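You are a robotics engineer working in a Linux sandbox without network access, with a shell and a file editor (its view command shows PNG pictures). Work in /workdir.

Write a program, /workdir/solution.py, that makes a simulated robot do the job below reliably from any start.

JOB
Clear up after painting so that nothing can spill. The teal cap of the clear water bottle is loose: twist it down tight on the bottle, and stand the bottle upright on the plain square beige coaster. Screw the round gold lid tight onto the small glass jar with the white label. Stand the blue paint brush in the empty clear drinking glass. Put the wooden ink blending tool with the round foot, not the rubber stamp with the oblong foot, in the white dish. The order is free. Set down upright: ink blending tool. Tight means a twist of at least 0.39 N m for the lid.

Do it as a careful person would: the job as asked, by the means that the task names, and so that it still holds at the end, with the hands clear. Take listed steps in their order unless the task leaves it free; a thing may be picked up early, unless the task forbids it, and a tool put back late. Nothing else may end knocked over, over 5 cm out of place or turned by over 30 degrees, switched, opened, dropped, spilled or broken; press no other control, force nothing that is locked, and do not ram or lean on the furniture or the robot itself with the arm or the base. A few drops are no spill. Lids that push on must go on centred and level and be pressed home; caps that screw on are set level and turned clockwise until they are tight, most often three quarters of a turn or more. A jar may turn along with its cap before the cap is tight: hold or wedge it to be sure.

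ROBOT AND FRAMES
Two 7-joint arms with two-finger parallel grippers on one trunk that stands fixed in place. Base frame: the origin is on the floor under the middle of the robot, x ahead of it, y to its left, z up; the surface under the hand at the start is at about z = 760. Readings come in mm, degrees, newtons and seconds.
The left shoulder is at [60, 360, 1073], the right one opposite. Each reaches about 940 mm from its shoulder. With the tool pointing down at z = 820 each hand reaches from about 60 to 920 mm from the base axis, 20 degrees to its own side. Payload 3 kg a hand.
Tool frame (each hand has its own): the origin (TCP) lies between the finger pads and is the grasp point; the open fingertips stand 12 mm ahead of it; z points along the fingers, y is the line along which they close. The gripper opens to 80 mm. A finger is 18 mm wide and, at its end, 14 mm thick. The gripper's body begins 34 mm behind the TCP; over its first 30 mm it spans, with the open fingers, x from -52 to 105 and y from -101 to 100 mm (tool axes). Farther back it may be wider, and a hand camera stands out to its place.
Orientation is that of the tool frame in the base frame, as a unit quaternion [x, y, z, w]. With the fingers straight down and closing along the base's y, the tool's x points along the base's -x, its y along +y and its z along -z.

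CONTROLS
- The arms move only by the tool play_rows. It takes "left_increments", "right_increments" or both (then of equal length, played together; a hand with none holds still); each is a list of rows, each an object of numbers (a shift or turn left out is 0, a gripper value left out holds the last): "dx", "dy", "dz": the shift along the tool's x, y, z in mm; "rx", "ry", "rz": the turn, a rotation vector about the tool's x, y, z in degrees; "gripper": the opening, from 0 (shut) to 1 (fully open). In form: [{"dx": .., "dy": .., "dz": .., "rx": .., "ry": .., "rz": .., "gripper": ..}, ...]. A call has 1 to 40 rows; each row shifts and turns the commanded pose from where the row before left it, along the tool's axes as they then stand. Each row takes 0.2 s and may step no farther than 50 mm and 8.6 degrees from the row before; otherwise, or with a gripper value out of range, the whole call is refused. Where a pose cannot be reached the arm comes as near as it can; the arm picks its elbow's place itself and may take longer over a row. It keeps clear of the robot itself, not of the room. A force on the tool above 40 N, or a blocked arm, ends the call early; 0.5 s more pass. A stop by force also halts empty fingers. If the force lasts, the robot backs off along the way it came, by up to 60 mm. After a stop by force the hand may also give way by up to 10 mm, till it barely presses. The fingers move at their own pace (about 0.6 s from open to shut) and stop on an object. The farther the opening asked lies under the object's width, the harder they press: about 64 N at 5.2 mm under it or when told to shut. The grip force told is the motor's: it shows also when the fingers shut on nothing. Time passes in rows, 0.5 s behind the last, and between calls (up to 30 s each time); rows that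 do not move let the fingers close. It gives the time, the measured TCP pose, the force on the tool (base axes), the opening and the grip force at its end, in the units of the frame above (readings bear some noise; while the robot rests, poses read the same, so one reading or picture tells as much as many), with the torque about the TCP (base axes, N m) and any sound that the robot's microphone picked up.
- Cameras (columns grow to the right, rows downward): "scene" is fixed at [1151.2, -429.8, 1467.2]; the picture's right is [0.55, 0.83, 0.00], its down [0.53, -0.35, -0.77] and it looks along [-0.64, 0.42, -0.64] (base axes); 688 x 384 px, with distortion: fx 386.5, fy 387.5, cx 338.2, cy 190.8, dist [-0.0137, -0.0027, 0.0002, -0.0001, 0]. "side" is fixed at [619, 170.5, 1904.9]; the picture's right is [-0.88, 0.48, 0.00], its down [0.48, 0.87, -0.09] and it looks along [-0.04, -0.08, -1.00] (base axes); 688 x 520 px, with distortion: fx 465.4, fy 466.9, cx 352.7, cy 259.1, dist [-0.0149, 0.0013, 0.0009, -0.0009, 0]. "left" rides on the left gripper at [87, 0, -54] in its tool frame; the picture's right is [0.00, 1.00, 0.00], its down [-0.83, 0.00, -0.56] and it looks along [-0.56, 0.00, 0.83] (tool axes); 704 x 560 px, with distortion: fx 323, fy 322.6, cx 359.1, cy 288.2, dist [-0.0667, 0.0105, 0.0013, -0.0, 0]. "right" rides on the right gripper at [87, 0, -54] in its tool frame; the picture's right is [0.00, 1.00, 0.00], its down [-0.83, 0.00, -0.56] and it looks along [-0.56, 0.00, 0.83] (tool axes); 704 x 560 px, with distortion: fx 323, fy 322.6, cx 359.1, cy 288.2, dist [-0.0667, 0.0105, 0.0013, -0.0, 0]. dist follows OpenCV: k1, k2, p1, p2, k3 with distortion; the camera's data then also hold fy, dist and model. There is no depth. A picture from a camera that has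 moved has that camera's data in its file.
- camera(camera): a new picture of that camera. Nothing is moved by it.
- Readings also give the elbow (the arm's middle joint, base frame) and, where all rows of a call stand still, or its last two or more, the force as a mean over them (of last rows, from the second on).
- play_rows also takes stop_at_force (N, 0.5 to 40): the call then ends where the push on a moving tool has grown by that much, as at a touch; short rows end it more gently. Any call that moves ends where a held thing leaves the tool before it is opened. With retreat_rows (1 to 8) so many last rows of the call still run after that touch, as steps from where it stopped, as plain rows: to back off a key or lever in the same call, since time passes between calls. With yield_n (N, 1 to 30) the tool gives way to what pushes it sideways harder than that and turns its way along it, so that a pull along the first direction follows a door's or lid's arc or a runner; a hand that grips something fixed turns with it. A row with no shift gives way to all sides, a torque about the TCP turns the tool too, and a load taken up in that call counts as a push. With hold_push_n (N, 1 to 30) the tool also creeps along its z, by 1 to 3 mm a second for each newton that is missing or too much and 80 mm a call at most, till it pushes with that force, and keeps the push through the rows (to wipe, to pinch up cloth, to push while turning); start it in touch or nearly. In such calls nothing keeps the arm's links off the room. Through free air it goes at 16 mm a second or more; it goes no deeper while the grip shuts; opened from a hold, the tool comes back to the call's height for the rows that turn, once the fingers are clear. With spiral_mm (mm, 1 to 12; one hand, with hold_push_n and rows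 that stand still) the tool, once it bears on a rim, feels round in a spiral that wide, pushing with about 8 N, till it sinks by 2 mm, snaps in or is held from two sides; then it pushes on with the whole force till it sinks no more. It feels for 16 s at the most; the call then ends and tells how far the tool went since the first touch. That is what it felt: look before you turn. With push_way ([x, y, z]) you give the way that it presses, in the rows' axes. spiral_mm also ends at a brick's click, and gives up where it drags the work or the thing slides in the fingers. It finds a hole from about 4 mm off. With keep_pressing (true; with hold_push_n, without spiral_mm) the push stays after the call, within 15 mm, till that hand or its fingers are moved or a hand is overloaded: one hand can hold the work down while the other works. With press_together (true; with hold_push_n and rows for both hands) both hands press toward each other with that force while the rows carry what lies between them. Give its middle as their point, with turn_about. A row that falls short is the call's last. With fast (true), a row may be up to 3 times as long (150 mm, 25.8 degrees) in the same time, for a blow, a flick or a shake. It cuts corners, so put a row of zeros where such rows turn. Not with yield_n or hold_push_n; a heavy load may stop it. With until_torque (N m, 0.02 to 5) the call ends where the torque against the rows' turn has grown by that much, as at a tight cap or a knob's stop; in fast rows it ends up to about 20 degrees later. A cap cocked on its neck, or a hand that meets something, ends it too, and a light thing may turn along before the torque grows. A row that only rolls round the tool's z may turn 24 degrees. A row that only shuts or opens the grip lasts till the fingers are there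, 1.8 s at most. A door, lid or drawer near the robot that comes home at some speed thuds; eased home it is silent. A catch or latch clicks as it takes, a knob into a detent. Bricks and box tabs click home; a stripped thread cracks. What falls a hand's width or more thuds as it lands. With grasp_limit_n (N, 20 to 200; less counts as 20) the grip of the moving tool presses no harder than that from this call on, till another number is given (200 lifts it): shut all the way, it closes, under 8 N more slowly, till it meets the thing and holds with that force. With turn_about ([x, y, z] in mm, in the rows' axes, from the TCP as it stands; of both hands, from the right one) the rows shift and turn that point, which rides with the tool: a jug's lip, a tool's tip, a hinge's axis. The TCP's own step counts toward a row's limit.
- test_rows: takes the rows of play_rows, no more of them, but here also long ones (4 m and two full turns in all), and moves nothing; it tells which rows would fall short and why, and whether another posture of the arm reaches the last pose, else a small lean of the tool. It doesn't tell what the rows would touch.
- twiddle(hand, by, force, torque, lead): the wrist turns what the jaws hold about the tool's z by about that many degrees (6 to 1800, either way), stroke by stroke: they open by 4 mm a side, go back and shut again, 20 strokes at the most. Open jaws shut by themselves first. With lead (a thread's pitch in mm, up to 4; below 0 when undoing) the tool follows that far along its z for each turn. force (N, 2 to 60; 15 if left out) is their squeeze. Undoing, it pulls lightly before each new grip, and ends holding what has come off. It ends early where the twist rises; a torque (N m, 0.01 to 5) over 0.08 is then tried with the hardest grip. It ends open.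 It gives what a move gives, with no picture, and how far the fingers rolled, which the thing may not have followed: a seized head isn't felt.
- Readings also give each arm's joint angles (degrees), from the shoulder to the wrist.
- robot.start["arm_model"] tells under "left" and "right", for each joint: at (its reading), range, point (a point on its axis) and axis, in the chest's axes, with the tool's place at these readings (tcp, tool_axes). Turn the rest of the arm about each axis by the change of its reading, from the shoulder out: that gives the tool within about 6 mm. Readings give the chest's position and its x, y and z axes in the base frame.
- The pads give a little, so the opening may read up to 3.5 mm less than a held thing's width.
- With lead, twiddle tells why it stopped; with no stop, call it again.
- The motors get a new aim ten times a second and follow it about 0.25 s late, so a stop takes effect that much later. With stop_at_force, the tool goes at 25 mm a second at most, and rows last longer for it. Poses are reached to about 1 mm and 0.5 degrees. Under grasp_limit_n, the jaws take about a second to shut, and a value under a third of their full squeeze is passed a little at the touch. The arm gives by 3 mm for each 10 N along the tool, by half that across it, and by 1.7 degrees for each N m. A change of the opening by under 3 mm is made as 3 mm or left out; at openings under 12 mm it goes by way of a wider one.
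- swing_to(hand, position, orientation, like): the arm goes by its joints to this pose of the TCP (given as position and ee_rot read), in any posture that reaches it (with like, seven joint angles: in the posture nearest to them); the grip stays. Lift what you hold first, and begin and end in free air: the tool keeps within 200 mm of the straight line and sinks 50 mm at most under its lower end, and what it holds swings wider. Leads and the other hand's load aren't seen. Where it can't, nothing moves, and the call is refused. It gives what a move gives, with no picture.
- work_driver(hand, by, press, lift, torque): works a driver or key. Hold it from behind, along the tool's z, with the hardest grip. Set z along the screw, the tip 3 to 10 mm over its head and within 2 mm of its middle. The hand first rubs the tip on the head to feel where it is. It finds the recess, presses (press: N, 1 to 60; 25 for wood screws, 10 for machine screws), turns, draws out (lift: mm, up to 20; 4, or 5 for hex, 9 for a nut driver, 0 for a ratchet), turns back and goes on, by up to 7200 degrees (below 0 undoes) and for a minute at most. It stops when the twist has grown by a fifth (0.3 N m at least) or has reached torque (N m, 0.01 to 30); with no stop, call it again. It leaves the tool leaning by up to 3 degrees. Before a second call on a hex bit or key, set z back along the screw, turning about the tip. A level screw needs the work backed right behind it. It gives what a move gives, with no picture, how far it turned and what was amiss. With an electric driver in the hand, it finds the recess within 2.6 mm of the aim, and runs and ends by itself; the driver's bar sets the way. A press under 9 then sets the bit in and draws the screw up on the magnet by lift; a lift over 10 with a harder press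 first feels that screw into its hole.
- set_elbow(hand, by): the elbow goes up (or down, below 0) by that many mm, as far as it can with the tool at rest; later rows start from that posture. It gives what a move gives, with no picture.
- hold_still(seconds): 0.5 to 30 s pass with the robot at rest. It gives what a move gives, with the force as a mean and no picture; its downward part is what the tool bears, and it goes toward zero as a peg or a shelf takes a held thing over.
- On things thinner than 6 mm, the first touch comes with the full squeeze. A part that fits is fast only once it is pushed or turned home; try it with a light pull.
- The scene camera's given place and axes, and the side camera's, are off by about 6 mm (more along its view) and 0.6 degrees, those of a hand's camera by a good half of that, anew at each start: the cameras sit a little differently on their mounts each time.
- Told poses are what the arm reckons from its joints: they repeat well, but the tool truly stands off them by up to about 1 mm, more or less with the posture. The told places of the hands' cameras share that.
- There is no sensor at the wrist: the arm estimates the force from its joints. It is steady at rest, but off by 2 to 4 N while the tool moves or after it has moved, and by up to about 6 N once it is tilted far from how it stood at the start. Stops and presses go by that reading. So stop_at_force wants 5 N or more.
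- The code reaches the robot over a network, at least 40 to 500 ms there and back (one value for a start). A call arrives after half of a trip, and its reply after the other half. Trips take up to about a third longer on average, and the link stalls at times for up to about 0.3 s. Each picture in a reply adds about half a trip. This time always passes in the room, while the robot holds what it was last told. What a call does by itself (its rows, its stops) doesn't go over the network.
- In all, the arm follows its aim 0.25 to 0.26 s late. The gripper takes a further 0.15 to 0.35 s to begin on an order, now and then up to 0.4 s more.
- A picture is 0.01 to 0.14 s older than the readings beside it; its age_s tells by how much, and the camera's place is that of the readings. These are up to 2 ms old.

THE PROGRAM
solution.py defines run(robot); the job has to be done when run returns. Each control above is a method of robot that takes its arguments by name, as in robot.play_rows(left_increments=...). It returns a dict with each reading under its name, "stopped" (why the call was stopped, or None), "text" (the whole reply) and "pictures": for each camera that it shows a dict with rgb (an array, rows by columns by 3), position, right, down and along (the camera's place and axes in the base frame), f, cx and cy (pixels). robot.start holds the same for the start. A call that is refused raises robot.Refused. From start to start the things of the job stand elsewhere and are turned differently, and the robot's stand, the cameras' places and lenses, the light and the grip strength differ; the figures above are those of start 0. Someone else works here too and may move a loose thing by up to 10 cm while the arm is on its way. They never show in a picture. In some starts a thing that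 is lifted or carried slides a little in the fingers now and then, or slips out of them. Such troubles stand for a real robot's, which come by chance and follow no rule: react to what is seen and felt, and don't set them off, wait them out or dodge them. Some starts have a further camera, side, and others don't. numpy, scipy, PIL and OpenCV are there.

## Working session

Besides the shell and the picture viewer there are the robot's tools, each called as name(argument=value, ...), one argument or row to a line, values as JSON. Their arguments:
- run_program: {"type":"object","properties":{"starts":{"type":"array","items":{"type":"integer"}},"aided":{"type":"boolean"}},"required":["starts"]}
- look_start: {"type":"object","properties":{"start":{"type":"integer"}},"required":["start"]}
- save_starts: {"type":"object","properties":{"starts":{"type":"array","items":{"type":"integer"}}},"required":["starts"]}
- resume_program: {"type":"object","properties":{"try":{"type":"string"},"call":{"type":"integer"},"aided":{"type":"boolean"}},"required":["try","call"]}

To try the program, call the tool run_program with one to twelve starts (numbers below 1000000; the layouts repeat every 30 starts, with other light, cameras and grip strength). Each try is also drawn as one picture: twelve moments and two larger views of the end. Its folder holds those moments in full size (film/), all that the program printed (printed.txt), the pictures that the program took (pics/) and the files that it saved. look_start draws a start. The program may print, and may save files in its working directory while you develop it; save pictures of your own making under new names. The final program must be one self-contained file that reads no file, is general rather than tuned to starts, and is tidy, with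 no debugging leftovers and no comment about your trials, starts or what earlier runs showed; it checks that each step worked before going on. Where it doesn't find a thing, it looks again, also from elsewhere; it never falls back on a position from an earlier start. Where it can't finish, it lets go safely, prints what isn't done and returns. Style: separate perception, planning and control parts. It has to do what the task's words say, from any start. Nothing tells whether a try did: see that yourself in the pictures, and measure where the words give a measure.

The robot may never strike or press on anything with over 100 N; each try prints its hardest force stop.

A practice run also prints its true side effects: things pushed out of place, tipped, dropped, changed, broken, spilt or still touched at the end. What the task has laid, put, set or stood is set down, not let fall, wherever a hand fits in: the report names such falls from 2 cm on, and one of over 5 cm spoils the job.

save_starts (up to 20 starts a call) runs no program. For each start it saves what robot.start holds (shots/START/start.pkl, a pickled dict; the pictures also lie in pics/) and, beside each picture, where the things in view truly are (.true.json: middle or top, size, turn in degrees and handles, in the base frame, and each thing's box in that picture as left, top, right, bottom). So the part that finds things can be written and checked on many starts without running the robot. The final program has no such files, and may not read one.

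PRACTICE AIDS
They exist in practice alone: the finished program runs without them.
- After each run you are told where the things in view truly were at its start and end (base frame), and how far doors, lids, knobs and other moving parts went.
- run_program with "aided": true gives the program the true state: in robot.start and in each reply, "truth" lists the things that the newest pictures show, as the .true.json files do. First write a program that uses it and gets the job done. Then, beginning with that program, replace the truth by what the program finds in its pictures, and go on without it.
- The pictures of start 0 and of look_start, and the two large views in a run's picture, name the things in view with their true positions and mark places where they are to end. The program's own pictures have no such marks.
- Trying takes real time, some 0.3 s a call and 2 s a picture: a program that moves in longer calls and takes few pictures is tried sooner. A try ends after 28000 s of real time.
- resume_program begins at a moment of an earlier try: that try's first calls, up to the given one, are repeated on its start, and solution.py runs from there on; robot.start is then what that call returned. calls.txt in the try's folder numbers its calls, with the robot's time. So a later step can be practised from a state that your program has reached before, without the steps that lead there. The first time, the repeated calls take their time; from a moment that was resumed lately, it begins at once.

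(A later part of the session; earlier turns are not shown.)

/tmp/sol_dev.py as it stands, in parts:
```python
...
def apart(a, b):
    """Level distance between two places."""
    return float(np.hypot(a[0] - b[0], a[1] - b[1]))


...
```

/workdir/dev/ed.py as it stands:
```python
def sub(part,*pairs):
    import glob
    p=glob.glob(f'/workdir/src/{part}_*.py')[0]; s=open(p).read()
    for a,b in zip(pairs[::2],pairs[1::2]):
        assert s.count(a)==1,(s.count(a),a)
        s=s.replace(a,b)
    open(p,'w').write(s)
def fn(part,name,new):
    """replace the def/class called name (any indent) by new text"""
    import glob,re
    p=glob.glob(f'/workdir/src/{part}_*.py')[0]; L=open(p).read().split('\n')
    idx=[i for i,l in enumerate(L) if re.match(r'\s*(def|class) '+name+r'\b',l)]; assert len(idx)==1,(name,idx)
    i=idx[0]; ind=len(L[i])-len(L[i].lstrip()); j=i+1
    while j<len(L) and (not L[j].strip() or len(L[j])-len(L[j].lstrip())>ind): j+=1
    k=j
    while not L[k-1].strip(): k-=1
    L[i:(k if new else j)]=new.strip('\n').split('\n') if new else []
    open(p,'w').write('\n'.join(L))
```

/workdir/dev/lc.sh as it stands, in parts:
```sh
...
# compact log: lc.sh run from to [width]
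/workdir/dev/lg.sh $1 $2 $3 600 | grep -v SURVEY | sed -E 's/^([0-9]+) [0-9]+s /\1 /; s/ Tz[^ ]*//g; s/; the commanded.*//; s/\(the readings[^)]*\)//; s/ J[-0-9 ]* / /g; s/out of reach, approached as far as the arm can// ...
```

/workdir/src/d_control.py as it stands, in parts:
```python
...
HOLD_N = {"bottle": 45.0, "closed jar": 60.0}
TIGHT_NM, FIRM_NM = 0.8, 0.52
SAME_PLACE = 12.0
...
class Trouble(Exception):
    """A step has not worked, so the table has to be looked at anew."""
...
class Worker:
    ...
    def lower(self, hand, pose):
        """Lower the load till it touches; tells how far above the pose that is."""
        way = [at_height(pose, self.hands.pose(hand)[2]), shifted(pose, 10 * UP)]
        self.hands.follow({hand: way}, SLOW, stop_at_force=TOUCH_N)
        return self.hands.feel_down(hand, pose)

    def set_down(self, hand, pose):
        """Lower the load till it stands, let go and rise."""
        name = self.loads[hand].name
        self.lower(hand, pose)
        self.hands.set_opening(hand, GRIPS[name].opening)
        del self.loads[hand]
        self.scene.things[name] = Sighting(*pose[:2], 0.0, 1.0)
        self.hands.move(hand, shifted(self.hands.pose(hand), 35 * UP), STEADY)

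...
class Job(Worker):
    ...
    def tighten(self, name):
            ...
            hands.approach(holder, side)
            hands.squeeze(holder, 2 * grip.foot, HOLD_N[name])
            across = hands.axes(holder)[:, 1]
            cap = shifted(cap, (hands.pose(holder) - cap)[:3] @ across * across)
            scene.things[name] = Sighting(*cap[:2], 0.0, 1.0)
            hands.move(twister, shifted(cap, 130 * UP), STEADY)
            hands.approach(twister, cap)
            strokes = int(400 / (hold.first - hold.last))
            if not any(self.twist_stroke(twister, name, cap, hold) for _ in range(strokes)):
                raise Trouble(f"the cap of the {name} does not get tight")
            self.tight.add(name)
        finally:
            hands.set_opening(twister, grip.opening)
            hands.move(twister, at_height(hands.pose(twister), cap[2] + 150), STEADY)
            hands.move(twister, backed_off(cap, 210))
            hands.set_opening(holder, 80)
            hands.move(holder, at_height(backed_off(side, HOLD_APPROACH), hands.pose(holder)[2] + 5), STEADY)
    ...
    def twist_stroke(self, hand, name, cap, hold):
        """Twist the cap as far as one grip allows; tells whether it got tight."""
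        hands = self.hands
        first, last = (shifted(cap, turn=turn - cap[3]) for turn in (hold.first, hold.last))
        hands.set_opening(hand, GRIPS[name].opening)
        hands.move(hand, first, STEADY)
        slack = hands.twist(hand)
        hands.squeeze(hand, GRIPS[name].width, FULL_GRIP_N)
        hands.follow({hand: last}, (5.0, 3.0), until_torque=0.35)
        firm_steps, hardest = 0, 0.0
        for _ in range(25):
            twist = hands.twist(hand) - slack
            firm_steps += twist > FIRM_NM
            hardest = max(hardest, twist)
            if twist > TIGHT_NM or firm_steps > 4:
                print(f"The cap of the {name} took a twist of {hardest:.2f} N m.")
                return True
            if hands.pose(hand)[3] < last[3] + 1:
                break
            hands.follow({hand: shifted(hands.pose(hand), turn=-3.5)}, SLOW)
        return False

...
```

run_program(
  starts=[200,201,202,203,204,205,206,207,208,209],
)

```text
start 200: the program ran to its end; ended at 480 s after 199 calls; force stops 0; side effects: none; picture: runs/023_start200/film.png
truly, at the start (base frame, mm): water bottle middle [662.0, 6.0, 844.0], turned -16.0 degrees; chipboard blank middle [589.0, 190.0, 762.0], turned -8.0 degrees; clip jar middle [575.0, -352.0, 804.0], turned 15.0 degrees; paint brush middle [711.0, -302.0, 764.0], turned -117.0 degrees; water jar top [744.0, 190.0, 769.0], turned -46.0 degrees; ink blending tool middle [713.0, -141.0, 795.0], turned -82.0 degrees; sponge dish middle [617.0, 352.0, 776.0], turned -106.0 degrees; lid middle [662.0, 6.0, 926.0], turned -16.0 degrees; lid middle [620.0, -270.0, 767.0], turned -90.0 degrees; brush water glass middle [744.0, 190.0, 810.0], turned -46.0 degrees; chipboard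 divider middle [915.0, -294.0, 761.0], turned -90.0 degrees
truly, at the end (base frame, mm): water bottle middle [590.0, 190.0, 848.0], turned -18.0 degrees; chipboard blank middle [589.0, 190.0, 762.0], turned -8.0 degrees; clip jar middle [577.0, -352.0, 804.0], turned 4.0 degrees; paint brush middle [755.0, 212.0, 857.0], turned -109.0 degrees; water jar top [744.0, 190.0, 769.0], turned -46.0 degrees; ink blending tool middle [616.0, 352.0, 799.0], turned -82.0 degrees; sponge dish middle [617.0, 352.0, 776.0], turned -106.0 degrees; lid middle [590.0, 190.0, 927.0], turned 72.0 degrees; rubber stamp middle [840.0, -40.0, 792.0], turned -90.0 degrees; sponge middle [795.0, 345.0, 776.0]; brush water glass middle [744.0, 190.0, 810.0], turned -46.0 degrees; label print button middle [912.0, 440.0, 822.0], slid to -0.0 (shut 0.0, open 2.0); ink pad lid middle [840.0, 60.0, 776.0], turned -90.0 degrees; lid middle [577.0, -352.0, 844.0], turned 52.0 degrees; ink pad middle [840.0, 60.0, 768.0], turned -90.0 degrees
truly, parts that move: label print button slides from 0 (shut) to 2 (open) mm: -0 at the start, -0 to -0 on the way, -0 at the end; stapler arm turns from 0 (shut) to 9 (open) degrees: -0 at the start, -0 to -0 on the way, -0 at the end
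The cap of the bottle took a twist of 1.11 N m.
The cap of the closed jar took a twist of 0.89 N m.
The job is done.

start 201: the program ran to its end; ended at 644 s after 236 calls; force stops 0; side effects: none; picture: runs/023_start201/film.png
truly, at the start (base frame, mm): water bottle middle [719.0, 61.0, 844.0], turned 171.0 degrees; chipboard blank middle [593.0, 65.0, 762.0], turned 106.0 degrees; clip jar middle [633.0, -48.0, 804.0], turned 155.0 degrees; paint brush middle [611.0, -329.0, 764.0], turned 46.0 degrees; water jar top [662.0, 184.0, 769.0], turned 24.0 degrees; ink blending tool middle [665.0, -170.0, 795.0], turned -9.0 degrees; sponge dish middle [603.0, 412.0, 776.0], turned -49.0 degrees; lid middle [719.0, 61.0, 926.0], turned 171.0 degrees; brush water glass middle [662.0, 184.0, 810.0], turned 24.0 degrees; lid middle [570.0, -170.0, 767.0], turned -90.0 degrees
truly, at the end (base frame, mm): water bottle middle [594.0, 64.0, 848.0], turned 164.0 degrees; chipboard blank middle [593.0, 65.0, 762.0], turned 106.0 degrees; clip jar middle [634.0, -45.0, 804.0], turned 146.0 degrees; paint brush middle [686.0, 179.0, 857.0], turned 162.0 degrees; water jar top [662.0, 184.0, 769.0], turned 24.0 degrees; ink blending tool middle [600.0, 413.0, 799.0], turned -5.0 degrees; sponge dish middle [603.0, 412.0, 776.0], turned -49.0 degrees; lid middle [594.0, 64.0, 927.0], turned -106.0 degrees; lid middle [634.0, -45.0, 844.0], turned 145.0 degrees; sponge middle [745.0, 445.0, 776.0]; label print button middle [862.0, 540.0, 822.0], slid to -0.0 (shut 0.0, open 2.0); rubber stamp middle [790.0, 60.0, 792.0], turned -90.0 degrees; brush water glass middle [662.0, 184.0, 810.0], turned 24.0 degrees; ink pad lid middle [790.0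, 270.0, 776.0], turned -90.0 degrees; label printer middle [868.0, 540.0, 790.0], turned -90.0 degrees; ink pad lid middle [790.0, 160.0, 776.0], turned -90.0 degrees
truly, parts that move: label print button slides from 0 (shut) to 2 (open) mm: -0 at the start, -0 to -0 on the way, -0 at the end
The cap of the bottle took a twist of 1.24 N m.
The cap of the closed jar took a twist of 0.82 N m.
The job is done.

start 202: the program ran to its end; ended at 528 s after 200 calls; force stops 0; side effects: none; picture: runs/023_start202/film.png
truly, at the start (base frame, mm): water bottle middle [519.0, 54.0, 844.0], turned 87.0 degrees; chipboard blank middle [525.0, 152.0, 762.0], turned 93.0 degrees; clip jar middle [596.0, -148.0, 804.0], turned 5.0 degrees; paint brush middle [701.0, -69.0, 764.0], turned -100.0 degrees; water jar top [675.0, 202.0, 769.0], turned 141.0 degrees; ink blending tool middle [469.0, -215.0, 795.0], turned -177.0 degrees; sponge dish middle [515.0, 338.0, 776.0], turned 109.0 degrees; lid middle [519.0, 54.0, 926.0], turned 87.0 degrees; brush water glass middle [675.0, 202.0, 810.0], turned 141.0 degrees; ink pad lid middle [790.0, 220.0, 776.0], turned -90.0 degrees; ink pad middle [790.0, 220.0, 768.0], turned -90.0 degrees; lid middle [570.0, -220.0, 767.0], turned -90.0 degrees; ink pad lid middle [790.0, 110.0, 776.0], turned -90.0 degrees; sponge middle [745.0, 395.0, 776.0]; ink pad middle [790.0, 110.0, 768.0], turned -90.0 degrees; rubber stamp middle [790.0, 10.0, 792.0], turned -90.0 degrees
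truly, at the end (base frame, mm): water bottle middle [527.0, 153.0, 848.0], turned 73.0 degrees; chipboard blank middle [525.0, 152.0, 762.0], turned 93.0 degrees; clip jar middle [600.0, -146.0, 804.0], turned -11.0 degrees; paint brush middle [676.0, 177.0, 856.0], turned 91.0 degrees; water jar top [675.0, 202.0, 769.0], turned 141.0 degrees; ink blending tool middle [515.0, 337.0, 799.0], turned -176.0 degrees; sponge dish middle [515.0, 338.0, 776.0], turned 109.0 degrees; lid middle [527.0, 153.0, 927.0], turned 163.0 degrees; lid middle [600.0, -146.0, 844.0], turned 159.0 degrees; sponge middle [745.0, 395.0, 776.0]; label print button middle [862.0, 490.0, 822.0], slid to -0.0 (shut 0.0, open 2.0); rubber stamp middle [790.0, 10.0, 792.0], turned -90.0 degrees; brush water glass middle [675.0, 202.0, 810.0], turned 141.0 degrees; ink pad lid middle [790.0, 110.0, 776.0], turned -90.0 degrees; ink pad middle [790.0, 110.0, 768.0], turned -90.0 degrees; label printer middle [868.0, 490.0, 790.0], turned -90.0 degrees
truly, parts that move: label print button slides from 0 (shut) to 2 (open) mm: -0 at the start, -0 to -0 on the way, -0 at the end; top desk drawer slides from 0 (shut) to 400 (open) mm: 0 at the start, 0 to 0 on the way, 0 at the end
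The cap of the bottle took a twist of 1.16 N m.
The cap of the closed jar took a twist of 0.86 N m.
The job is done.

start 203: the program ran to its end; ended at 467 s after 203 calls; force stops 0; side effects: none; picture: runs/023_start203/film.png
truly, at the start (base frame, mm): water bottle middle [573.0, 40.0, 844.0], turned -97.0 degrees; chipboard blank middle [598.0, 138.0, 762.0], turned 5.0 degrees; clip jar middle [435.0, -134.0, 804.0], turned -150.0 degrees; paint brush middle [583.0, -236.0, 764.0], turned -102.0 degrees; water jar top [626.0, 266.0, 769.0], turned 104.0 degrees; ink blending tool middle [447.0, 91.0, 795.0], turned 79.0 degrees; sponge dish middle [485.0, 382.0, 776.0], turned -59.0 degrees; lid middle [573.0, 40.0, 926.0], turned -97.0 degrees; brush water glass middle [626.0, 266.0, 810.0], turned 104.0 degrees; lid middle [520.0, -170.0, 767.0], turned -90.0 degrees; ink pad lid middle [740.0, 270.0, 776.0], turned -90.0 degrees; ink pad lid middle [740.0, 160.0, 776.0], turned -90.0 degrees; ink pad middle [740.0, 270.0, 768.0], turned -90.0 degrees; ink pad middle [740.0, 160.0, 768.0], turned -90.0 degrees; sponge middle [695.0, 445.0, 776.0]; rubber stamp middle [740.0, 60.0, 792.0], turned -90.0 degrees
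truly, at the end (base frame, mm): water bottle middle [597.0, 141.0, 848.0], turned -109.0 degrees; chipboard blank middle [598.0, 138.0, 762.0], turned 5.0 degrees; clip jar middle [437.0, -133.0, 804.0], turned -163.0 degrees; paint brush middle [603.0, 256.0, 856.0], turned 25.0 degrees; water jar top [626.0, 266.0, 769.0], turned 104.0 degrees; ink blending tool middle [483.0, 381.0, 799.0], turned 79.0 degrees; sponge dish middle [485.0, 382.0, 776.0], turned -59.0 degrees; lid middle [597.0, 141.0, 927.0], turned -19.0 degrees; lid middle [437.0, -133.0, 844.0], turned 78.0 degrees; sponge middle [695.0, 445.0, 776.0]; label print button middle [812.0, 540.0, 822.0], slid to -0.0 (shut 0.0, open 2.0); rubber stamp middle [740.0, 60.0, 792.0], turned -90.0 degrees; brush water glass middle [626.0, 266.0, 810.0], turned 104.0 degrees; label printer middle [818.0, 540.0, 790.0], turned -90.0 degrees; chipboard divider middle [815.0, -84.0, 761.0], turned -88.0 degrees; ink pad lid middle [740.0, 270.0, 776.0], turned -90.0 degrees
truly, parts that move: label print button slides from 0 (shut) to 2 (open) mm: -0 at the start, -0 to -0 on the way, -0 at the end
The cap of the bottle took a twist of 0.90 N m.
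The cap of the closed jar took a twist of 1.10 N m.
The job is done.

start 204: the program ran to its end; ended at 576 s after 226 calls; force stops 0; side effects: none; picture: runs/023_start204/film.png
truly, at the start (base frame, mm): water bottle middle [646.0, -54.0, 844.0], turned 20.0 degrees; chipboard blank middle [550.0, 95.0, 762.0], turned -74.0 degrees; clip jar middle [750.0, -224.0, 804.0], turned 111.0 degrees; paint brush middle [726.0, -420.0, 764.0], turned -178.0 degrees; water jar top [753.0, 167.0, 769.0], turned 174.0 degrees; ink blending tool middle [540.0, -340.0, 795.0], turned 20.0 degrees; sponge dish middle [624.0, 226.0, 776.0], turned 170.0 degrees; lid middle [646.0, -54.0, 926.0], turned 20.0 degrees; lid middle [620.0, -270.0, 767.0], turned -90.0 degrees
truly, at the end (base frame, mm): water bottle middle [551.0, 92.0, 848.0], turned 20.0 degrees; chipboard blank middle [550.0, 95.0, 762.0], turned -74.0 degrees; clip jar middle [751.0, -222.0, 804.0], turned 107.0 degrees; paint brush middle [757.0, 191.0, 857.0], turned -101.0 degrees; water jar top [753.0, 167.0, 769.0], turned 174.0 degrees; ink blending tool middle [621.0, 226.0, 799.0], turned 21.0 degrees; sponge dish middle [624.0, 226.0, 776.0], turned 170.0 degrees; lid middle [551.0, 92.0, 927.0], turned 110.0 degrees; lid middle [751.0, -222.0, 844.0], turned 86.0 degrees; sponge middle [795.0, 345.0, 776.0]; rubber stamp middle [840.0, -40.0, 792.0], turned -90.0 degrees; brush water glass middle [753.0, 167.0, 810.0], turned 174.0 degrees; label print button middle [912.0, 440.0, 822.0], slid to -0.0 (shut 0.0, open 2.0); ink pad lid middle [840.0, 60.0, 776.0], turned -90.0 degrees; ink pad middle [840.0, 60.0, 768.0], turned -90.0 degrees
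truly, parts that move: label print button slides from 0 (shut) to 2 (open) mm: -0 at the start, -0 to -0 on the way, -0 at the end; hutch drawer slides from 0 (shut) to 164 (open) mm: 0 at the start, 0 to 0 on the way, 0 at the end
The cap of the bottle took a twist of 1.34 N m.
The cap of the closed jar took a twist of 1.17 N m.
The job is done.

start 205: the program ran to its end; ended at 569 s after 227 calls; force stops 0; side effects: none; picture: runs/023_start205/film.png
truly, at the start (base frame, mm): water bottle middle [688.0, -167.0, 844.0], turned -151.0 degrees; chipboard blank middle [485.0, 52.0, 762.0], turned -179.0 degrees; clip jar middle [571.0, -60.0, 804.0], turned 66.0 degrees; paint brush middle [643.0, -398.0, 764.0], turned 60.0 degrees; water jar top [639.0, 253.0, 769.0], turned -148.0 degrees; ink blending tool middle [649.0, 31.0, 795.0], turned -113.0 degrees; sponge dish middle [464.0, 283.0, 776.0], turned 103.0 degrees; lid middle [688.0, -167.0, 926.0], turned -151.0 degrees; brush water glass middle [639.0, 253.0, 810.0], turned -148.0 degrees; ink pad lid middle [740.0, 220.0, 776.0], turned -90.0 degrees; lid middle [520.0, -220.0, 767.0], turned -90.0 degrees; ink pad middle [740.0, 220.0, 768.0], turned -90.0 degrees; sponge middle [695.0, 395.0, 776.0]; ink pad lid middle [740.0, 110.0, 776.0], turned -90.0 degrees; ink pad middle [740.0, 110.0, 768.0], turned -90.0 degrees; label print button middle [812.0, 490.0, 822.0], slid to -0.0 (shut 0.0, open 2.0)
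truly, at the end (base frame, mm): water bottle middle [484.0, 50.0, 848.0], turned -160.0 degrees; chipboard blank middle [485.0, 52.0, 762.0], turned -179.0 degrees; clip jar middle [573.0, -56.0, 804.0], turned 56.0 degrees; paint brush middle [664.0, 256.0, 857.0], turned -177.0 degrees; water jar top [639.0, 253.0, 769.0], turned -148.0 degrees; ink blending tool middle [463.0, 283.0, 799.0], turned -112.0 degrees; sponge dish middle [464.0, 283.0, 776.0], turned 103.0 degrees; lid middle [484.0, 50.0, 927.0], turned -70.0 degrees; lid middle [573.0, -56.0, 844.0], turned 104.0 degrees; label print button middle [812.0, 490.0, 822.0], slid to -0.0 (shut 0.0, open 2.0); sponge middle [695.0, 395.0, 776.0]; rubber stamp middle [740.0, 10.0, 792.0], turned -90.0 degrees; spray bottle trigger middle [975.0, 527.0, 985.0], turned to -0.0 degrees (shut 0.0, open 20.0); brush water glass middle [639.0, 253.0, 810.0], turned -148.0 degrees; ink pad lid middle [740.0, 110.0, 776.0], turned -90.0 degrees; label printer middle [818.0, 490.0, 790.0], turned -90.0 degrees
truly, parts that move: label print button slides from 0 (shut) to 2 (open) mm: -0 at the start, -0 to -0 on the way, -0 at the end; spray bottle trigger turns from 0 (shut) to 20 (open) degrees: -0 at the start, -0 to -0 on the way, -0 at the end; top desk drawer slides from 0 (shut) to 400 (open) mm: 0 at the start, 0 to 0 on the way, 0 at the end; stapler arm turns from 0 (shut) to 9 (open) degrees: -0 at the start, -0 to -0 on the way, -0 at the end; hutch drawer slides from 0 (shut) to 164 (open) mm: 0 at the start, 0 to 0 on the way, 0 at the end
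The cap of the bottle took a twist of 1.06 N m.
The cap of the closed jar took a twist of 0.74 N m.
The job is done.

start 206: the program ran to its end; ended at 513 s after 213 calls; force stops 0; side effects: none; picture: runs/023_start206/film.png
truly, at the start (base frame, mm): water bottle middle [654.0, 7.0, 844.0], turned -141.0 degrees; chipboard blank middle [467.0, 10.0, 762.0], turned -132.0 degrees; clip jar middle [612.0, -141.0, 804.0], turned 18.0 degrees; paint brush middle [616.0, -340.0, 764.0], turned 171.0 degrees; water jar top [452.0, 192.0, 769.0], turned -49.0 degrees; ink blending tool middle [427.0, -169.0, 795.0], turned 48.0 degrees; sponge dish middle [472.0, 333.0, 776.0], turned -12.0 degrees; lid middle [654.0, 7.0, 926.0], turned -142.0 degrees; ink pad lid middle [740.0, 170.0, 776.0], turned -90.0 degrees; lid middle [520.0, -270.0, 767.0], turned -90.0 degrees; ink pad middle [740.0, 170.0, 768.0], turned -90.0 degrees; ink pad lid middle [740.0, 60.0, 776.0], turned -90.0 degrees; ink pad middle [740.0, 60.0, 768.0], turned -90.0 degrees; brush water glass middle [452.0, 192.0, 810.0], turned -49.0 degrees; sponge middle [695.0, 345.0, 776.0]; rubber stamp middle [740.0, -40.0, 792.0], turned -90.0 degrees
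truly, at the end (base frame, mm): water bottle middle [469.0, 9.0, 848.0], turned -146.0 degrees; chipboard blank middle [467.0, 10.0, 762.0], turned -132.0 degrees; clip jar middle [612.0, -140.0, 804.0], turned 15.0 degrees; paint brush middle [435.0, 211.0, 856.0], turned -56.0 degrees; water jar top [452.0, 192.0, 769.0], turned -49.0 degrees; ink blending tool middle [471.0, 333.0, 799.0], turned 48.0 degrees; sponge dish middle [472.0, 333.0, 776.0], turned -12.0 degrees; lid middle [469.0, 9.0, 927.0], turned -56.0 degrees; lid middle [612.0, -140.0, 844.0], turned 149.0 degrees; label print button middle [812.0, 440.0, 822.0], slid to -0.0 (shut 0.0, open 2.0); rubber stamp middle [740.0, -40.0, 792.0], turned -90.0 degrees; sponge middle [695.0, 345.0, 776.0]; ink pad lid middle [740.0, 60.0, 776.0], turned -90.0 degrees; ink pad middle [740.0, 60.0, 768.0], turned -90.0 degrees; label printer middle [818.0, 440.0, 790.0], turned -90.0 degrees; ink pad lid middle [740.0, 170.0, 776.0], turned -90.0 degrees
truly, parts that move: label print button slides from 0 (shut) to 2 (open) mm: -0 at the start, -0 to -0 on the way, -0 at the end; top desk drawer slides from 0 (shut) to 400 (open) mm: 0 at the start, 0 to 0 on the way, 0 at the end; stapler arm turns from 0 (shut) to 9 (open) degrees: -0 at the start, -0 to -0 on the way, -0 at the end; hutch drawer slides from 0 (shut) to 164 (open) mm: 0 at the start, 0 to 0 on the way, 0 at the end
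The cap of the bottle took a twist of 0.85 N m.
The cap of the closed jar took a twist of 0.83 N m.
The job is done.

start 207: the program ran to its end; ended at 563 s after 202 calls; force stops 0; side effects: none; picture: runs/023_start207/film.png
truly, at the start (base frame, mm): water bottle middle [494.0, -110.0, 844.0], turned 52.0 degrees; chipboard blank middle [638.0, -32.0, 762.0], turned 133.0 degrees; clip jar middle [592.0, -297.0, 804.0], turned -47.0 degrees; paint brush middle [753.0, -62.0, 764.0], turned 88.0 degrees; water jar top [540.0, 202.0, 769.0], turned 112.0 degrees; ink blending tool middle [670.0, -213.0, 795.0], turned 9.0 degrees; sponge dish middle [572.0, 413.0, 776.0], turned -19.0 degrees; lid middle [494.0, -110.0, 926.0], turned 52.0 degrees; brush water glass middle [540.0, 202.0, 810.0], turned 112.0 degrees; lid middle [570.0, -220.0, 767.0], turned -90.0 degrees; ink pad lid middle [790.0, 220.0, 776.0], turned -90.0 degrees; ink pad middle [790.0, 220.0, 768.0], turned -90.0 degrees; ink pad lid middle [790.0, 110.0, 776.0], turned -90.0 degrees; sponge middle [745.0, 395.0, 776.0]; ink pad middle [790.0, 110.0, 768.0], turned -90.0 degrees; rubber stamp middle [790.0, 10.0, 792.0], turned -90.0 degrees
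truly, at the end (base frame, mm): water bottle middle [637.0, -29.0, 848.0], turned 49.0 degrees; chipboard blank middle [638.0, -32.0, 762.0], turned 133.0 degrees; clip jar middle [592.0, -293.0, 804.0], turned -56.0 degrees; paint brush middle [530.0, 225.0, 856.0], turned -68.0 degrees; water jar top [540.0, 202.0, 769.0], turned 112.0 degrees; ink blending tool middle [572.0, 413.0, 799.0], turned 9.0 degrees; sponge dish middle [572.0, 413.0, 776.0], turned -19.0 degrees; lid middle [637.0, -29.0, 927.0], turned 139.0 degrees; sponge middle [745.0, 395.0, 776.0]; lid middle [592.0, -293.0, 844.0], turned 12.0 degrees; label print button middle [862.0, 490.0, 822.0], slid to -0.0 (shut 0.0, open 2.0); rubber stamp middle [790.0, 10.0, 792.0], turned -90.0 degrees; ink pad lid middle [790.0, 110.0, 776.0], turned -90.0 degrees; brush water glass middle [540.0, 202.0, 810.0], turned 112.0 degrees; ink pad middle [790.0, 110.0, 768.0], turned -90.0 degrees; spray bottle trigger middle [1025.0, 527.0, 985.0], turned to -0.0 degrees (shut 0.0, open 20.0)
truly, parts that move: label print button slides from 0 (shut) to 2 (open) mm: -0 at the start, -0 to -0 on the way, -0 at the end; spray bottle trigger turns from 0 (shut) to 20 (open) degrees: -0 at the start, -0 to -0 on the way, -0 at the end; top desk drawer slides from 0 (shut) to 400 (open) mm: 0 at the start, 0 to 0 on the way, 0 at the end; stapler arm turns from 0 (shut) to 9 (open) degrees: -0 at the start, -0 to -0 on the way, -0 at the end
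The cap of the bottle took a twist of 1.09 N m.
The cap of the closed jar took a twist of 1.34 N m.
The job is done.

start 208: the program ran to its end; ended at 529 s after 222 calls; force stops 0; side effects: none; picture: runs/023_start208/film.png
truly, at the start (base frame, mm): water bottle middle [576.0, -98.0, 844.0], turned -67.0 degrees; chipboard blank middle [587.0, 94.0, 762.0], turned 173.0 degrees; clip jar middle [677.0, -64.0, 804.0], turned 109.0 degrees; paint brush middle [773.0, -312.0, 764.0], turned -68.0 degrees; water jar top [731.0, 78.0, 769.0], turned 157.0 degrees; ink blending tool middle [534.0, -20.0, 795.0], turned -132.0 degrees; sponge dish middle [668.0, 375.0, 776.0], turned 20.0 degrees; lid middle [576.0, -98.0, 926.0], turned -67.0 degrees; lid middle [620.0, -220.0, 767.0], turned -90.0 degrees; brush water glass middle [731.0, 78.0, 810.0], turned 157.0 degrees; ink pad lid middle [840.0, 220.0, 776.0], turned -90.0 degrees
truly, at the end (base frame, mm): water bottle middle [589.0, 93.0, 848.0], turned -72.0 degrees; chipboard blank middle [587.0, 94.0, 762.0], turned 173.0 degrees; clip jar middle [680.0, -63.0, 804.0], turned 100.0 degrees; paint brush middle [725.0, 102.0, 856.0], turned -77.0 degrees; water jar top [731.0, 78.0, 769.0], turned 157.0 degrees; ink blending tool middle [665.0, 375.0, 799.0], turned -132.0 degrees; sponge dish middle [668.0, 375.0, 776.0], turned 20.0 degrees; lid middle [589.0, 93.0, 927.0], turned 23.0 degrees; lid middle [680.0, -63.0, 844.0], turned 102.0 degrees; brush water glass middle [731.0, 78.0, 810.0], turned 157.0 degrees; sponge middle [795.0, 395.0, 776.0]; rubber stamp middle [840.0, 10.0, 792.0], turned -90.0 degrees; label print button middle [912.0, 490.0, 822.0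], slid to -0.0 (shut 0.0, open 2.0); ink pad lid middle [840.0, 110.0, 776.0], turned -90.0 degrees; ink pad middle [840.0, 110.0, 768.0], turned -90.0 degrees
truly, parts that move: label print button slides from 0 (shut) to 2 (open) mm: -0 at the start, -0 to -0 on the way, -0 at the end; spray bottle trigger turns from 0 (shut) to 20 (open) degrees: -0 at the start, -0 to -0 on the way, -0 at the end; stapler arm turns from 0 (shut) to 9 (open) degrees: -0 at the start, -0 to -0 on the way, -0 at the end
The cap of the bottle took a twist of 0.76 N m.
The cap of the closed jar took a twist of 1.28 N m.
The job is done.

start 209: the program ran to its end; ended at 548 s after 240 calls; force stops 0; side effects: none; picture: runs/023_start209/film.png
truly, at the start (base frame, mm): water bottle middle [528.0, -45.0, 844.0], turned 68.0 degrees; chipboard blank middle [504.0, 48.0, 762.0], turned 14.0 degrees; clip jar middle [503.0, -142.0, 804.0], turned -142.0 degrees; paint brush middle [723.0, -70.0, 764.0], turned 104.0 degrees; water jar top [690.0, 263.0, 769.0], turned 22.0 degrees; ink blending tool middle [645.0, -54.0, 795.0], turned -90.0 degrees; sponge dish middle [548.0, 195.0, 776.0], turned 169.0 degrees; lid middle [528.0, -45.0, 926.0], turned 68.0 degrees; lid middle [570.0, -220.0, 767.0], turned -90.0 degrees; brush water glass middle [690.0, 263.0, 810.0], turned 22.0 degrees; washi tape roll middle [800.0, -470.0, 767.0], turned -90.0 degrees; chipboard divider middle [865.0, -244.0, 761.0], turned -90.0 degrees; chipboard divider middle [865.0, -354.0, 761.0], turned -92.0 degrees; chipboard divider middle [865.0, -134.0, 761.0], turned -88.0 degrees; ink pad lid middle [790.0, 220.0, 776.0], turned -90.0 degrees; ink pad middle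 [790.0, 220.0, 768.0], turned -90.0 degrees
truly, at the end (base frame, mm): water bottle middle [505.0, 48.0, 848.0], turned 65.0 degrees; chipboard blank middle [504.0, 48.0, 762.0], turned 14.0 degrees; clip jar middle [507.0, -141.0, 804.0], turned -156.0 degrees; paint brush middle [690.0, 238.0, 857.0], turned 88.0 degrees; water jar top [690.0, 263.0, 769.0], turned 22.0 degrees; ink blending tool middle [548.0, 194.0, 799.0], turned -92.0 degrees; sponge dish middle [548.0, 195.0, 776.0], turned 169.0 degrees; lid middle [505.0, 48.0, 927.0], turned 155.0 degrees; lid middle [507.0, -141.0, 844.0], turned -173.0 degrees; sponge middle [745.0, 395.0, 776.0]; label print button middle [862.0, 490.0, 822.0], slid to -0.0 (shut 0.0, open 2.0); rubber stamp middle [790.0, 10.0, 792.0], turned -90.0 degrees; brush water glass middle [690.0, 263.0, 810.0], turned 22.0 degrees; ink pad lid middle [790.0, 110.0, 776.0], turned -90.0 degrees; ink pad middle [790.0, 110.0, 768.0], turned -90.0 degrees; label printer middle [868.0, 490.0, 790.0], turned -90.0 degrees
truly, parts that move: label print button slides from 0 (shut) to 2 (open) mm: -0 at the start, -0 to -0 on the way, -0 at the end; stapler arm turns from 0 (shut) to 9 (open) degrees: -0 at the start, -0 to -0 on the way, -0 at the end
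The cap of the bottle took a twist of 0.85 N m.
The cap of the closed jar took a twist of 1.12 N m.
The job is done.
```

```bash
cd /workdir; cat dev/lt.py; python3 dev/lt.py runs/019* runs/021* runs/022*
```

```text
"""how far lid and cap were turned on their threads (aided logs)"""
import sys,re
for d in sys.argv[1:]:
    T={}; seat=None
    for l in open(d+'/log.txt'):
        if l.startswith('  '): continue
        for n,v in re.findall(r'(\w+)\(([-\d ]+)\)',l): T[n]=tuple(map(float,v.split()))
        if 'seat_lid.feel_down' in l: seat=T['lid'][3]-T['jar'][3]
    print(d.split('start')[-1],'lid %.0f cap %.0f'%((seat-T['lid'][3]+T['jar'][3])%360,(T['bottle'][3]-T['cap'][3])%360) if seat is not None else '-',end='; ')
print()
105 lid 270 cap 270; 113 lid 270 cap 270; 60 lid 269 cap 270; 61 lid 270 cap 270; 62 lid 270 cap 267; 66 lid 270 cap 270; 70 lid 271 cap 270; 84 lid 270 cap 270; 88 lid 270 cap 270; 95 lid 270 cap 267; 100 lid 270 cap 270; 135 lid 270 cap 270; 64 lid 270 cap 270; 68 lid 269 cap 270; 69 lid 269 cap 271; 71 -; 73 lid 269 cap 269; 76 lid 270 cap 268; 77 lid 269 cap 270; 81 lid 267 cap 270; 89 lid 269 cap 270; 
```

View /workdir/runs/023_start208/film.png

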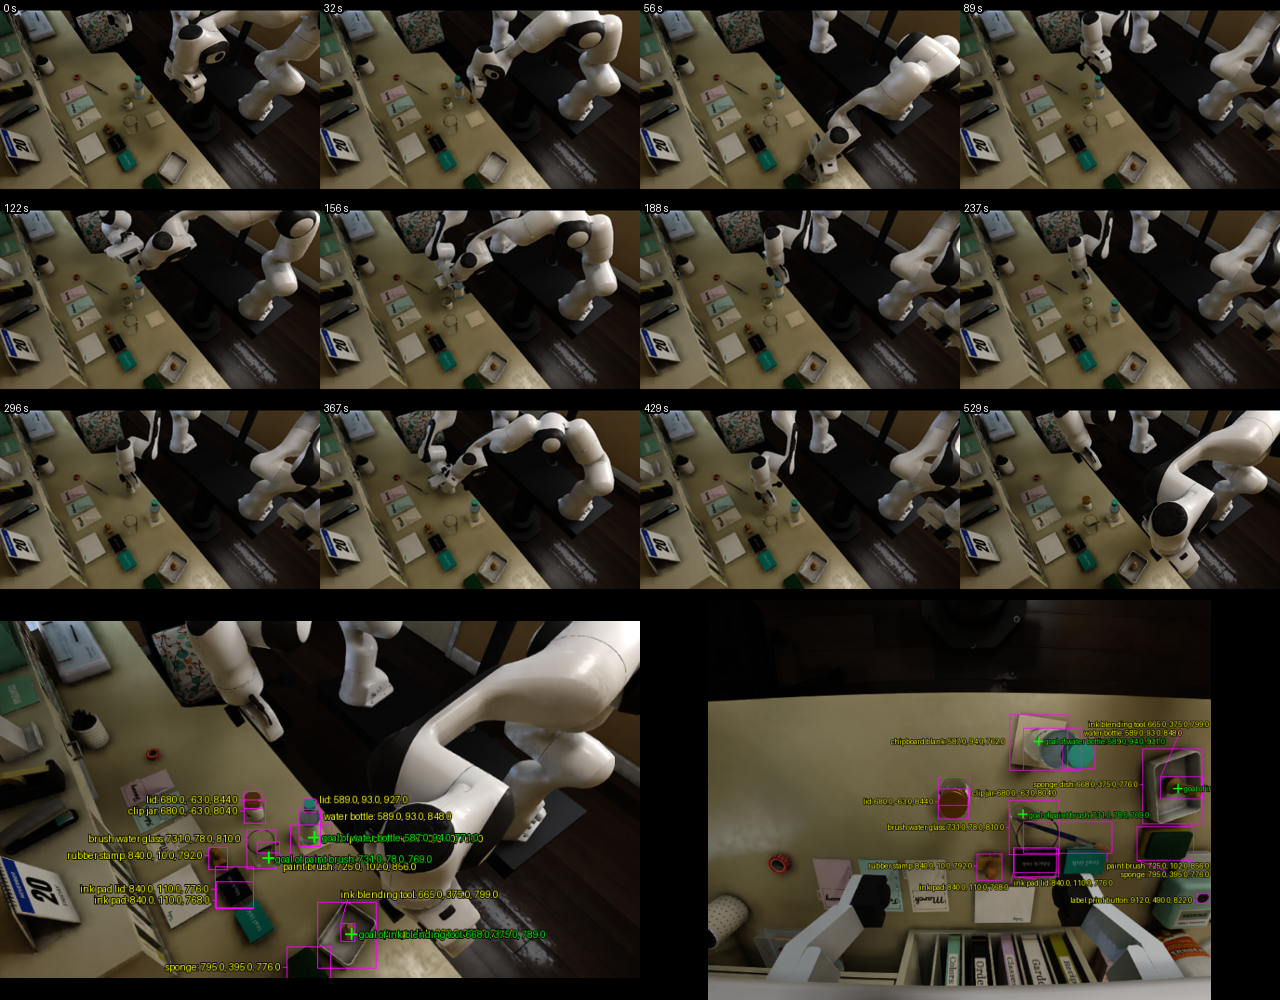

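```bash
cd /workdir && for r in 019_start62 019_start95 022_start76 022_start77; do echo == $r; grep "twist_stroke" runs/$r/log.txt | awk '{n=$1; if(p && n-p>15) exit; p=n; print}' | tail -11 | sed 's/twist_stroke//; s/ J[-0-9 ]*//' | cut -c1-190; done; grep -n "" runs/023_start208/calls.txt | sed -n 58,85p | cut -c1-160
```

```text
== 019_start62
59 156s .move  L[680.2 -161.8 928.3|130 -30] F1 3 -0 Tz-0.09/-0.17 o56.0 
60 158s .squeeze  L[679.9 -162.2 928.0|130 -30] F2 4 -0 Tz-0.19/-0.16 o30.4 
61 162s tighten.  L[680.7 -161.5 927.6|89 -30] F2 5 -1 Tz-0.11/-0.01 o30.4bottle(680 -163 844 90 0) cap(680 -163 924 -167 0) !! stopped in row 16 (left hand): the torque grew by the amount a
62 164s tighten.  L[680.9 -161.6 927.6|87 -30] F1 5 0 Tz0.47/-0.69 o30.4 bottle(680 -163 844 89 0) cap(681 -163 924 -170 0)
63 165s tighten.  L[681.3 -161.7 927.7|84 -30] F2 5 -0 Tz0.54/-0.76 o30.4 bottle(681 -164 844 89 0) cap(681 -163 924 -173 0)
64 167s tighten.  L[680.9 -161.8 927.7|80 -30] F1 2 0 Tz0.68/-0.87 o30.4 bottle(680 -164 844 87 0) cap(680 -164 924 -176 0)
65 169s tighten.  L[680.9 -161.5 927.6|76 -30] F3 3 0 Tz0.83/-0.90 o30.4 cap(680 -163 924 -180 0)
== 019_start95
60 140s .move  L[684.5 -120.2 928.2|110 -30] F2 2 -1 Tz-0.18/0.08 o56.2 
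61 142s .squeeze  L[684.3 -120.5 928.5|110 -30] F1 1 -1 Tz0.04/0.07 o30.6 bottle(685 -121 844 46 0) cap(685 -121 924 178 0)
62 145s tighten.  L[684.3 -120.0 928.2|83 -30] F1 -0 0 Tz0.07/-0.01 o30.6bottle(684 -121 844 45 0) cap(684 -121 924 150 0) !! stopped in row 12 (left hand): the torque grew by the amount ask
63 146s tighten.  L[685.0 -120.2 928.1|80 -30] F0 0 -0 Tz0.64/-0.44 o30.6 bottle(685 -121 844 44 0) cap(685 -121 924 148 0)
64 147s tighten.  L[684.9 -120.0 928.1|77 -30] F0 -0 -1 Tz0.59/-0.46 o30.6 cap(685 -121 924 144 0)
65 148s tighten.  L[684.8 -120.1 928.1|73 -30] F2 1 -0 Tz0.67/-0.51 o30.6 cap(685 -121 924 141 0)
66 150s tighten.  L[685.0 -120.2 928.0|70 -30] F0 2 -1 Tz0.86/-0.56 o30.6 cap(685 -121 924 137 0)
== 022_start76
60 160s .move  L[641.0 8.9 929.0|120 -30] F-2 -1 1 Tz-0.36/-0.34 o55.4 
61 162s .squeeze  L[641.1 9.0 928.9|120 -30] F-1 -0 1 Tz-0.36/-0.32 o30.7 bottle(641 8 844 -159 0) cap(641 7 924 -17 0)
62 167s tighten.  L[641.7 8.9 928.5|89 -30] F-1 0 -1 Tz-0.16/-0.26 o30.7bottle(641 7 844 -159 0) cap(641 7 924 -49 1) !! stopped in row 13 (left hand): the torque grew by the amount asked; t
63 168s tighten.  L[642.1 8.9 928.5|86 -30] F-3 0 -1 Tz0.23/-0.66 o30.7 bottle(641 7 844 -160 1) cap(642 7 924 -51 1)
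64 170s tighten.  L[641.9 9.0 928.4|83 -30] F-1 2 -1 Tz0.27/-0.65 o30.7 bottle(641 7 844 -160 0) cap(641 7 924 -55 0)
65 171s tighten.  L[641.6 9.2 928.3|79 -30] F-1 -0 0 Tz0.29/-0.77 o30.7 cap(641 7 924 -58 0)
66 172s tighten.  L[642.1 8.7 928.4|76 -30] F-1 -1 -0 Tz0.35/-0.69 o30.7 bottle(641 7 844 -161 0) cap(642 7 924 -62 1)
67 174s tighten.  L[641.8 8.6 928.2|72 -30] F-1 -0 -1 Tz0.36/-0.77 o30.7 bottle(641 7 844 -162 0) cap(641 7 924 -65 0)
68 175s tighten.  L[642.1 8.8 928.2|69 -30] F-1 -2 0 Tz0.51/-0.88 o30.7 bottle(641 7 844 -163 0) cap(641 7 924 -68 0)
69 176s tighten.  L[642.2 8.6 928.2|66 -30] F-1 -2 -1 Tz0.68/-0.83 o30.7 cap(642 7 924 -71 1)
== 022_start77
58 145s .move  R[666.2 12.8 927.0|300 -30] F-1 1 -1 Tz0.02/0.03 o56.1 
59 147s .squeeze  R[666.3 12.8 927.1|300 -30] F1 2 -1 Tz0.03/0.11 o30.7 bottle(666 13 844 -126 0) cap(666 12 924 5 0)
60 149s tighten.  R[666.7 12.8 926.9|276 -30] F1 2 0 Tz-0.05/0.10 o30.7bottle(667 13 844 -126 0) cap(667 12 924 -19 0) !! stopped in row 10 (right hand): the torque grew by the amount asked;
61 151s tighten.  R[666.4 13.0 926.8|273 -30] F1 2 -0 Tz0.50/-0.37 o30.7 bottle(666 13 844 -127 0) cap(666 12 924 -22 0)
62 152s tighten.  R[666.4 12.7 926.8|269 -30] F1 0 -0 Tz0.52/-0.33 o30.7 bottle(666 13 844 -128 0) cap(666 12 924 -25 0)
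63 153s tighten.  R[666.6 12.8 926.8|266 -30] F0 2 0 Tz0.66/-0.46 o30.7 cap(666 12 924 -29 0)
64 154s tighten.  R[666.5 12.8 926.8|263 -30] F0 2 0 Tz0.74/-0.55 o30.7 cap(666 12 924 -32 0)
65 155s tighten.  R[666.4 12.8 926.7|260 -30] F1 -1 -1 Tz0.66/-0.58 o30.7 cap(666 12 924 -35 0)
66 157s tighten.  R[666.5 12.9 926.7|256 -30] F2 1 -1 Tz0.81/-0.57 o30.7 cap(666 12 924 -39 0)
67 158s tighten.  R[667.0 13.5 926.7|253 -30] F-1 1 0 Tz0.72/-0.31 o30.7 bottle(667 13 844 -131 0) cap(667 13 924 -42 0)
68 159s tighten.  R[666.8 13.2 926.8|249 -30] F1 3 -0 Tz0.67/-0.47 o30.7 bottle(666 13 844 -135 1) cap(666 13 924 -46 0)
58:58 144.8 s play_rows
59:59 146.9 s play_rows
60:60 148.5 s play_rows
61:61 151.0 s play_rows
62:62 152.2 s play_rows
63:63 153.3 s play_rows
64:64 154.5 s play_rows
65:65 155.7 s play_rows
66:66 156.8 s play_rows
67:67 158.0 s play_rows
68:68 159.6 s play_rows
69:69 162.0 s play_rows
70:70 163.5 s play_rows
71:71 165.5 s play_rows
72:72 166.9 s play_rows
73:73 168.9 s play_rows
74:74 173.2 s play_rows
75:75 178.5 s play_rows
76:76 180.3 s play_rows
77:77 180.4 s camera
78:78 184.1 s play_rows
79:79 186.2 s play_rows
80:80 188.3 s play_rows
81:81 190.2 s play_rows
82:82 193.8 s play_rows
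83:83 193.9 s camera
84:84 195.8 s play_rows
85:85 199.0 s play_rows
```

```bash
cd /workdir && cat dev/sl.py | head -30; for d in runs/01[3-9]* runs/02[12]*; do [ -f $d/log.txt ] && grep -H -B3 "TROUBLE.*\(slip\|left the\|no longer\|leaves\)" $d/log.txt | sed 's/^runs\///; s/\/log.txt//; s/ J[-0-9 ]*//; s/ F[-0-9 ]* Tz[^ ]*//' | cut -c1-200 | head -8; done
```

```text
# slides / moves in logs
import sys,re,numpy as np
for d in sys.argv[1:]:
    T={}; H={}; off={}; out=[]
    for l in open(d+'/log.txt'):
        if l.startswith('  '): continue
        ch={n:np.array(list(map(float,v.split()))) for n,v in re.findall(r'([a-z]+\-?\d*)\(([-\d ]+)\)',l.split('!!')[0])}
        for h,p,a,o in re.findall(r'([LR])\[([^|]*)\|([^\]]*)\] F[^o]*o([\d.]+)',l): H[h]=(np.array(list(map(float,p.split()))),float(o),list(map(float,a.split())))
        w=l.split()
        for n,v in ch.items():
            if n in T and len(v)==5 and np.linalg.norm(v[:2]-T[n][:2])>6 and ('_views' in l or 'hover' in l or 'grasp.' in l or 'travel' in l or 'CAM' in l): out.append('%s:%s MOVED %s %s'%(w[0],w[2],n,(v-T[n]).round()))
        T.update(ch)
        if len(w)<3: continue
        for h,(p,o,a) in H.items():
            if h+'[' not in l: continue
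            if 'squeeze' in w[2]:
                n=min((n for n in('lid','cap','tool','brush') if n in T),key=lambda n:np.linalg.norm(T[n][:2]-p[:2])); off[h]=(n,T[n][:3]-p)
            elif h in off and w[2].startswith(('carry','set_down.feel','put_brush_away.move')):
                n,o0=off[h]; o1=T[n][:3]-p
                dd=(np.hypot(*o1[:2])-np.hypot(*o0[:2]),o1[2]-o0[2]) if n!='brush' else (np.linalg.norm(o1)-np.linalg.norm(o0),(o1[2]-o0[2])*w[2].startswith('carry'))
                if np.abs(dd).max()>1.7: out.append('%s:%s SLID %s %s tilt %d'%(w[0],w[2],n,np.round(dd,1),T[n][4])); off[h]=(n,o1)
    print(d,'; '.join(out))
013_start6-184 351s travel.move  L[604.1 -40.8 836.9|48 15] o46.0
013_start6-185 0s confirm.look_at CAM 
013_start6-  FIND brush 664.7 24.5 408.9 s0.65 err 34.7 34.5
013_start6:  TROUBLE the brush is no longer seen where it was
015_start34-105 216s grasp.squeeze  R[569.6 -221.0 775.4|180 -0] o46.3 lid(570 -220 768 -90 0)
015_start34-106 218s carry.move  R[570.0 -220.3 787.4|180 -0] o46.3 lid(570 -220 779 -90 0)
015_start34-107 220s carry.move  R[599.3 -128.2 794.3|223 -0] o32.8lid(589 -156 767 -70 0) !! stopped in row 9 (right hand): the held thing left the tool; the commanded pose is now the measured one
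015_start34:  TROUBLE a move was stopped: stopped in row 9 (right hand): the held thing left the tool; the commanded pose is now the measured one
015_start34-108 222s carry.move  R[599.3 -127.4 806.6|223 -0] o0.0 
015_start34:  TROUBLE the lid has slipped
015_start44-17 32s grasp.squeeze  L[498.2 -270.5 818.6|180 -0] o20.2 
015_start44-18 34s carry.move  L[497.8 -270.5 830.1|180 -0] o20.2 tool(499 -270 807 100 0)
015_start44-19 38s carry.move  L[500.1 -16.3 840.5|180 -0] o10.6tool(496 -14 775 -36 95) !! stopped in row 13 (left hand): the held thing left the tool; the commanded pose is now the measured one
015_start44:  TROUBLE a move was stopped: stopped in row 13 (left hand): the held thing left the tool; the commanded pose is now the measured one
015_start44-20 40s carry.move  L[500.5 -16.2 853.3|180 -0] o0.0 tool(496 -12 774 -38 98)
015_start44:  TROUBLE the tool has slipped
015_start48-  FIND glass None 
015_start48-886 0s carry_to.look_at CAM 
015_start48-  FIND glass None 
015_start48:  TROUBLE the glass is no longer seen
015_start52-  FIND glass None 
015_start52-194 0s carry_to.look_at CAM 
015_start52-  FIND glass None 
015_start52:  TROUBLE the glass is no longer seen
--
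015_start52-  FIND glass None 
015_start52-226 0s carry_to.look_at CAM 
015_start52-  FIND glass None 
015_start53-  FIND glass None 
015_start53-201 0s carry_to.look_at CAM 
015_start53-  FIND glass None 
015_start53:  TROUBLE the glass is no longer seen
--
015_start53-  FIND glass None 
015_start53-231 0s carry_to.look_at CAM 
015_start53-  FIND glass None 
015_start55-222 442s travel.move  R[620.9 -431.8 837.7|59 15] o46.0gel pen(1030 -490 769 -90 0)
015_start55-223 0s confirm.look_at CAM 
015_start55-  FIND brush 650.8 -387.4 416.8 s0.40 err 7.8 10.6
015_start55:  TROUBLE the brush is no longer seen where it was
018_start79-18 44s carry.move  L[574.5 -53.3 829.4|180 -0] o20.2 tool(574 -54 806 5 0)
018_start79-19 45s carry.move  L[574.7 -53.9 852.8|180 -0] o20.2 tool(574 -54 830 5 0)
018_start79-20 52s carry.move  L[631.0 343.6 851.2|180 0] o16.2tool(569 361 775 61 97) !! stopped in row 29 (left hand): the held thing left the tool; the commanded pose is now the measured one
018_start79:  TROUBLE a move was stopped: stopped in row 29 (left hand): the held thing left the tool; the commanded pose is now the measured one
--
018_start79-35 90s travel.approach  L[550.9 377.1 838.5|140 -15] o45.1
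018_start79-36 0s confirm.look_at CAM 
018_start79-  FIND fallen tool 583.5 355.2 130.8 s0.41 
019_start88-179 419s grasp.squeeze  R[596.4 -158.9 849.4|180 -0] o46.5 
019_start88-180 421s carry.move  R[595.8 -158.9 861.7|180 -0] o46.5 jar(598 -159 816 105 0) lid(598 -159 856 117 0)
019_start88-181 423s carry.move  R[623.4 -126.5 868.8|180 0] o25.8jar(603 -151 804 106 0) lid(603 -151 844 118 0) !! stopped in row 5 (right hand): the held thing left the tool; the commanded pose is 
019_start88:  TROUBLE a move was stopped: stopped in row 5 (right hand): the held thing left the tool; the commanded pose is now the measured one
```

```bash
cd /workdir && python3 - <<'E'
import sys; sys.path.insert(0,'dev')
from ed import *
sub('d','TIGHT_NM, FIRM_NM = 0.8, 0.52','TIGHT_NM, FIRM_NM = 0.92, 0.52','firm_steps > 4:','firm_steps > 5:',
'''        name = self.loads[hand].name
        self.lower(hand, pose)
''','''        name, taken_at = self.loads[hand].name, self.loads[hand].grasp
        if self.lower(hand, pose) > 18 and apart(pose, taken_at) > 5:
            raise Trouble(f"the {name} has met something on its way down")
''')
E
cat dev/tr.py; df -h /workdir | tail -1; du -sh runs shots
```

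```text
import pickle, json, glob, numpy as np
def truth(s):
    out=[]
    for f in sorted(glob.glob(f'/workdir/shots/{s}/pics/*.true.json')):
        for t in json.load(open(f))['things']:
            t={k:v for k,v in t.items() if k!='box'}
            if t not in out: out.append(t)
    return out
def start(s): return pickle.load(open(f'/workdir/shots/{s}/start.pkl','rb'))
/dev/vda        252G  4.9G   77G   6% /
3.2G	runs
235M	shots
```

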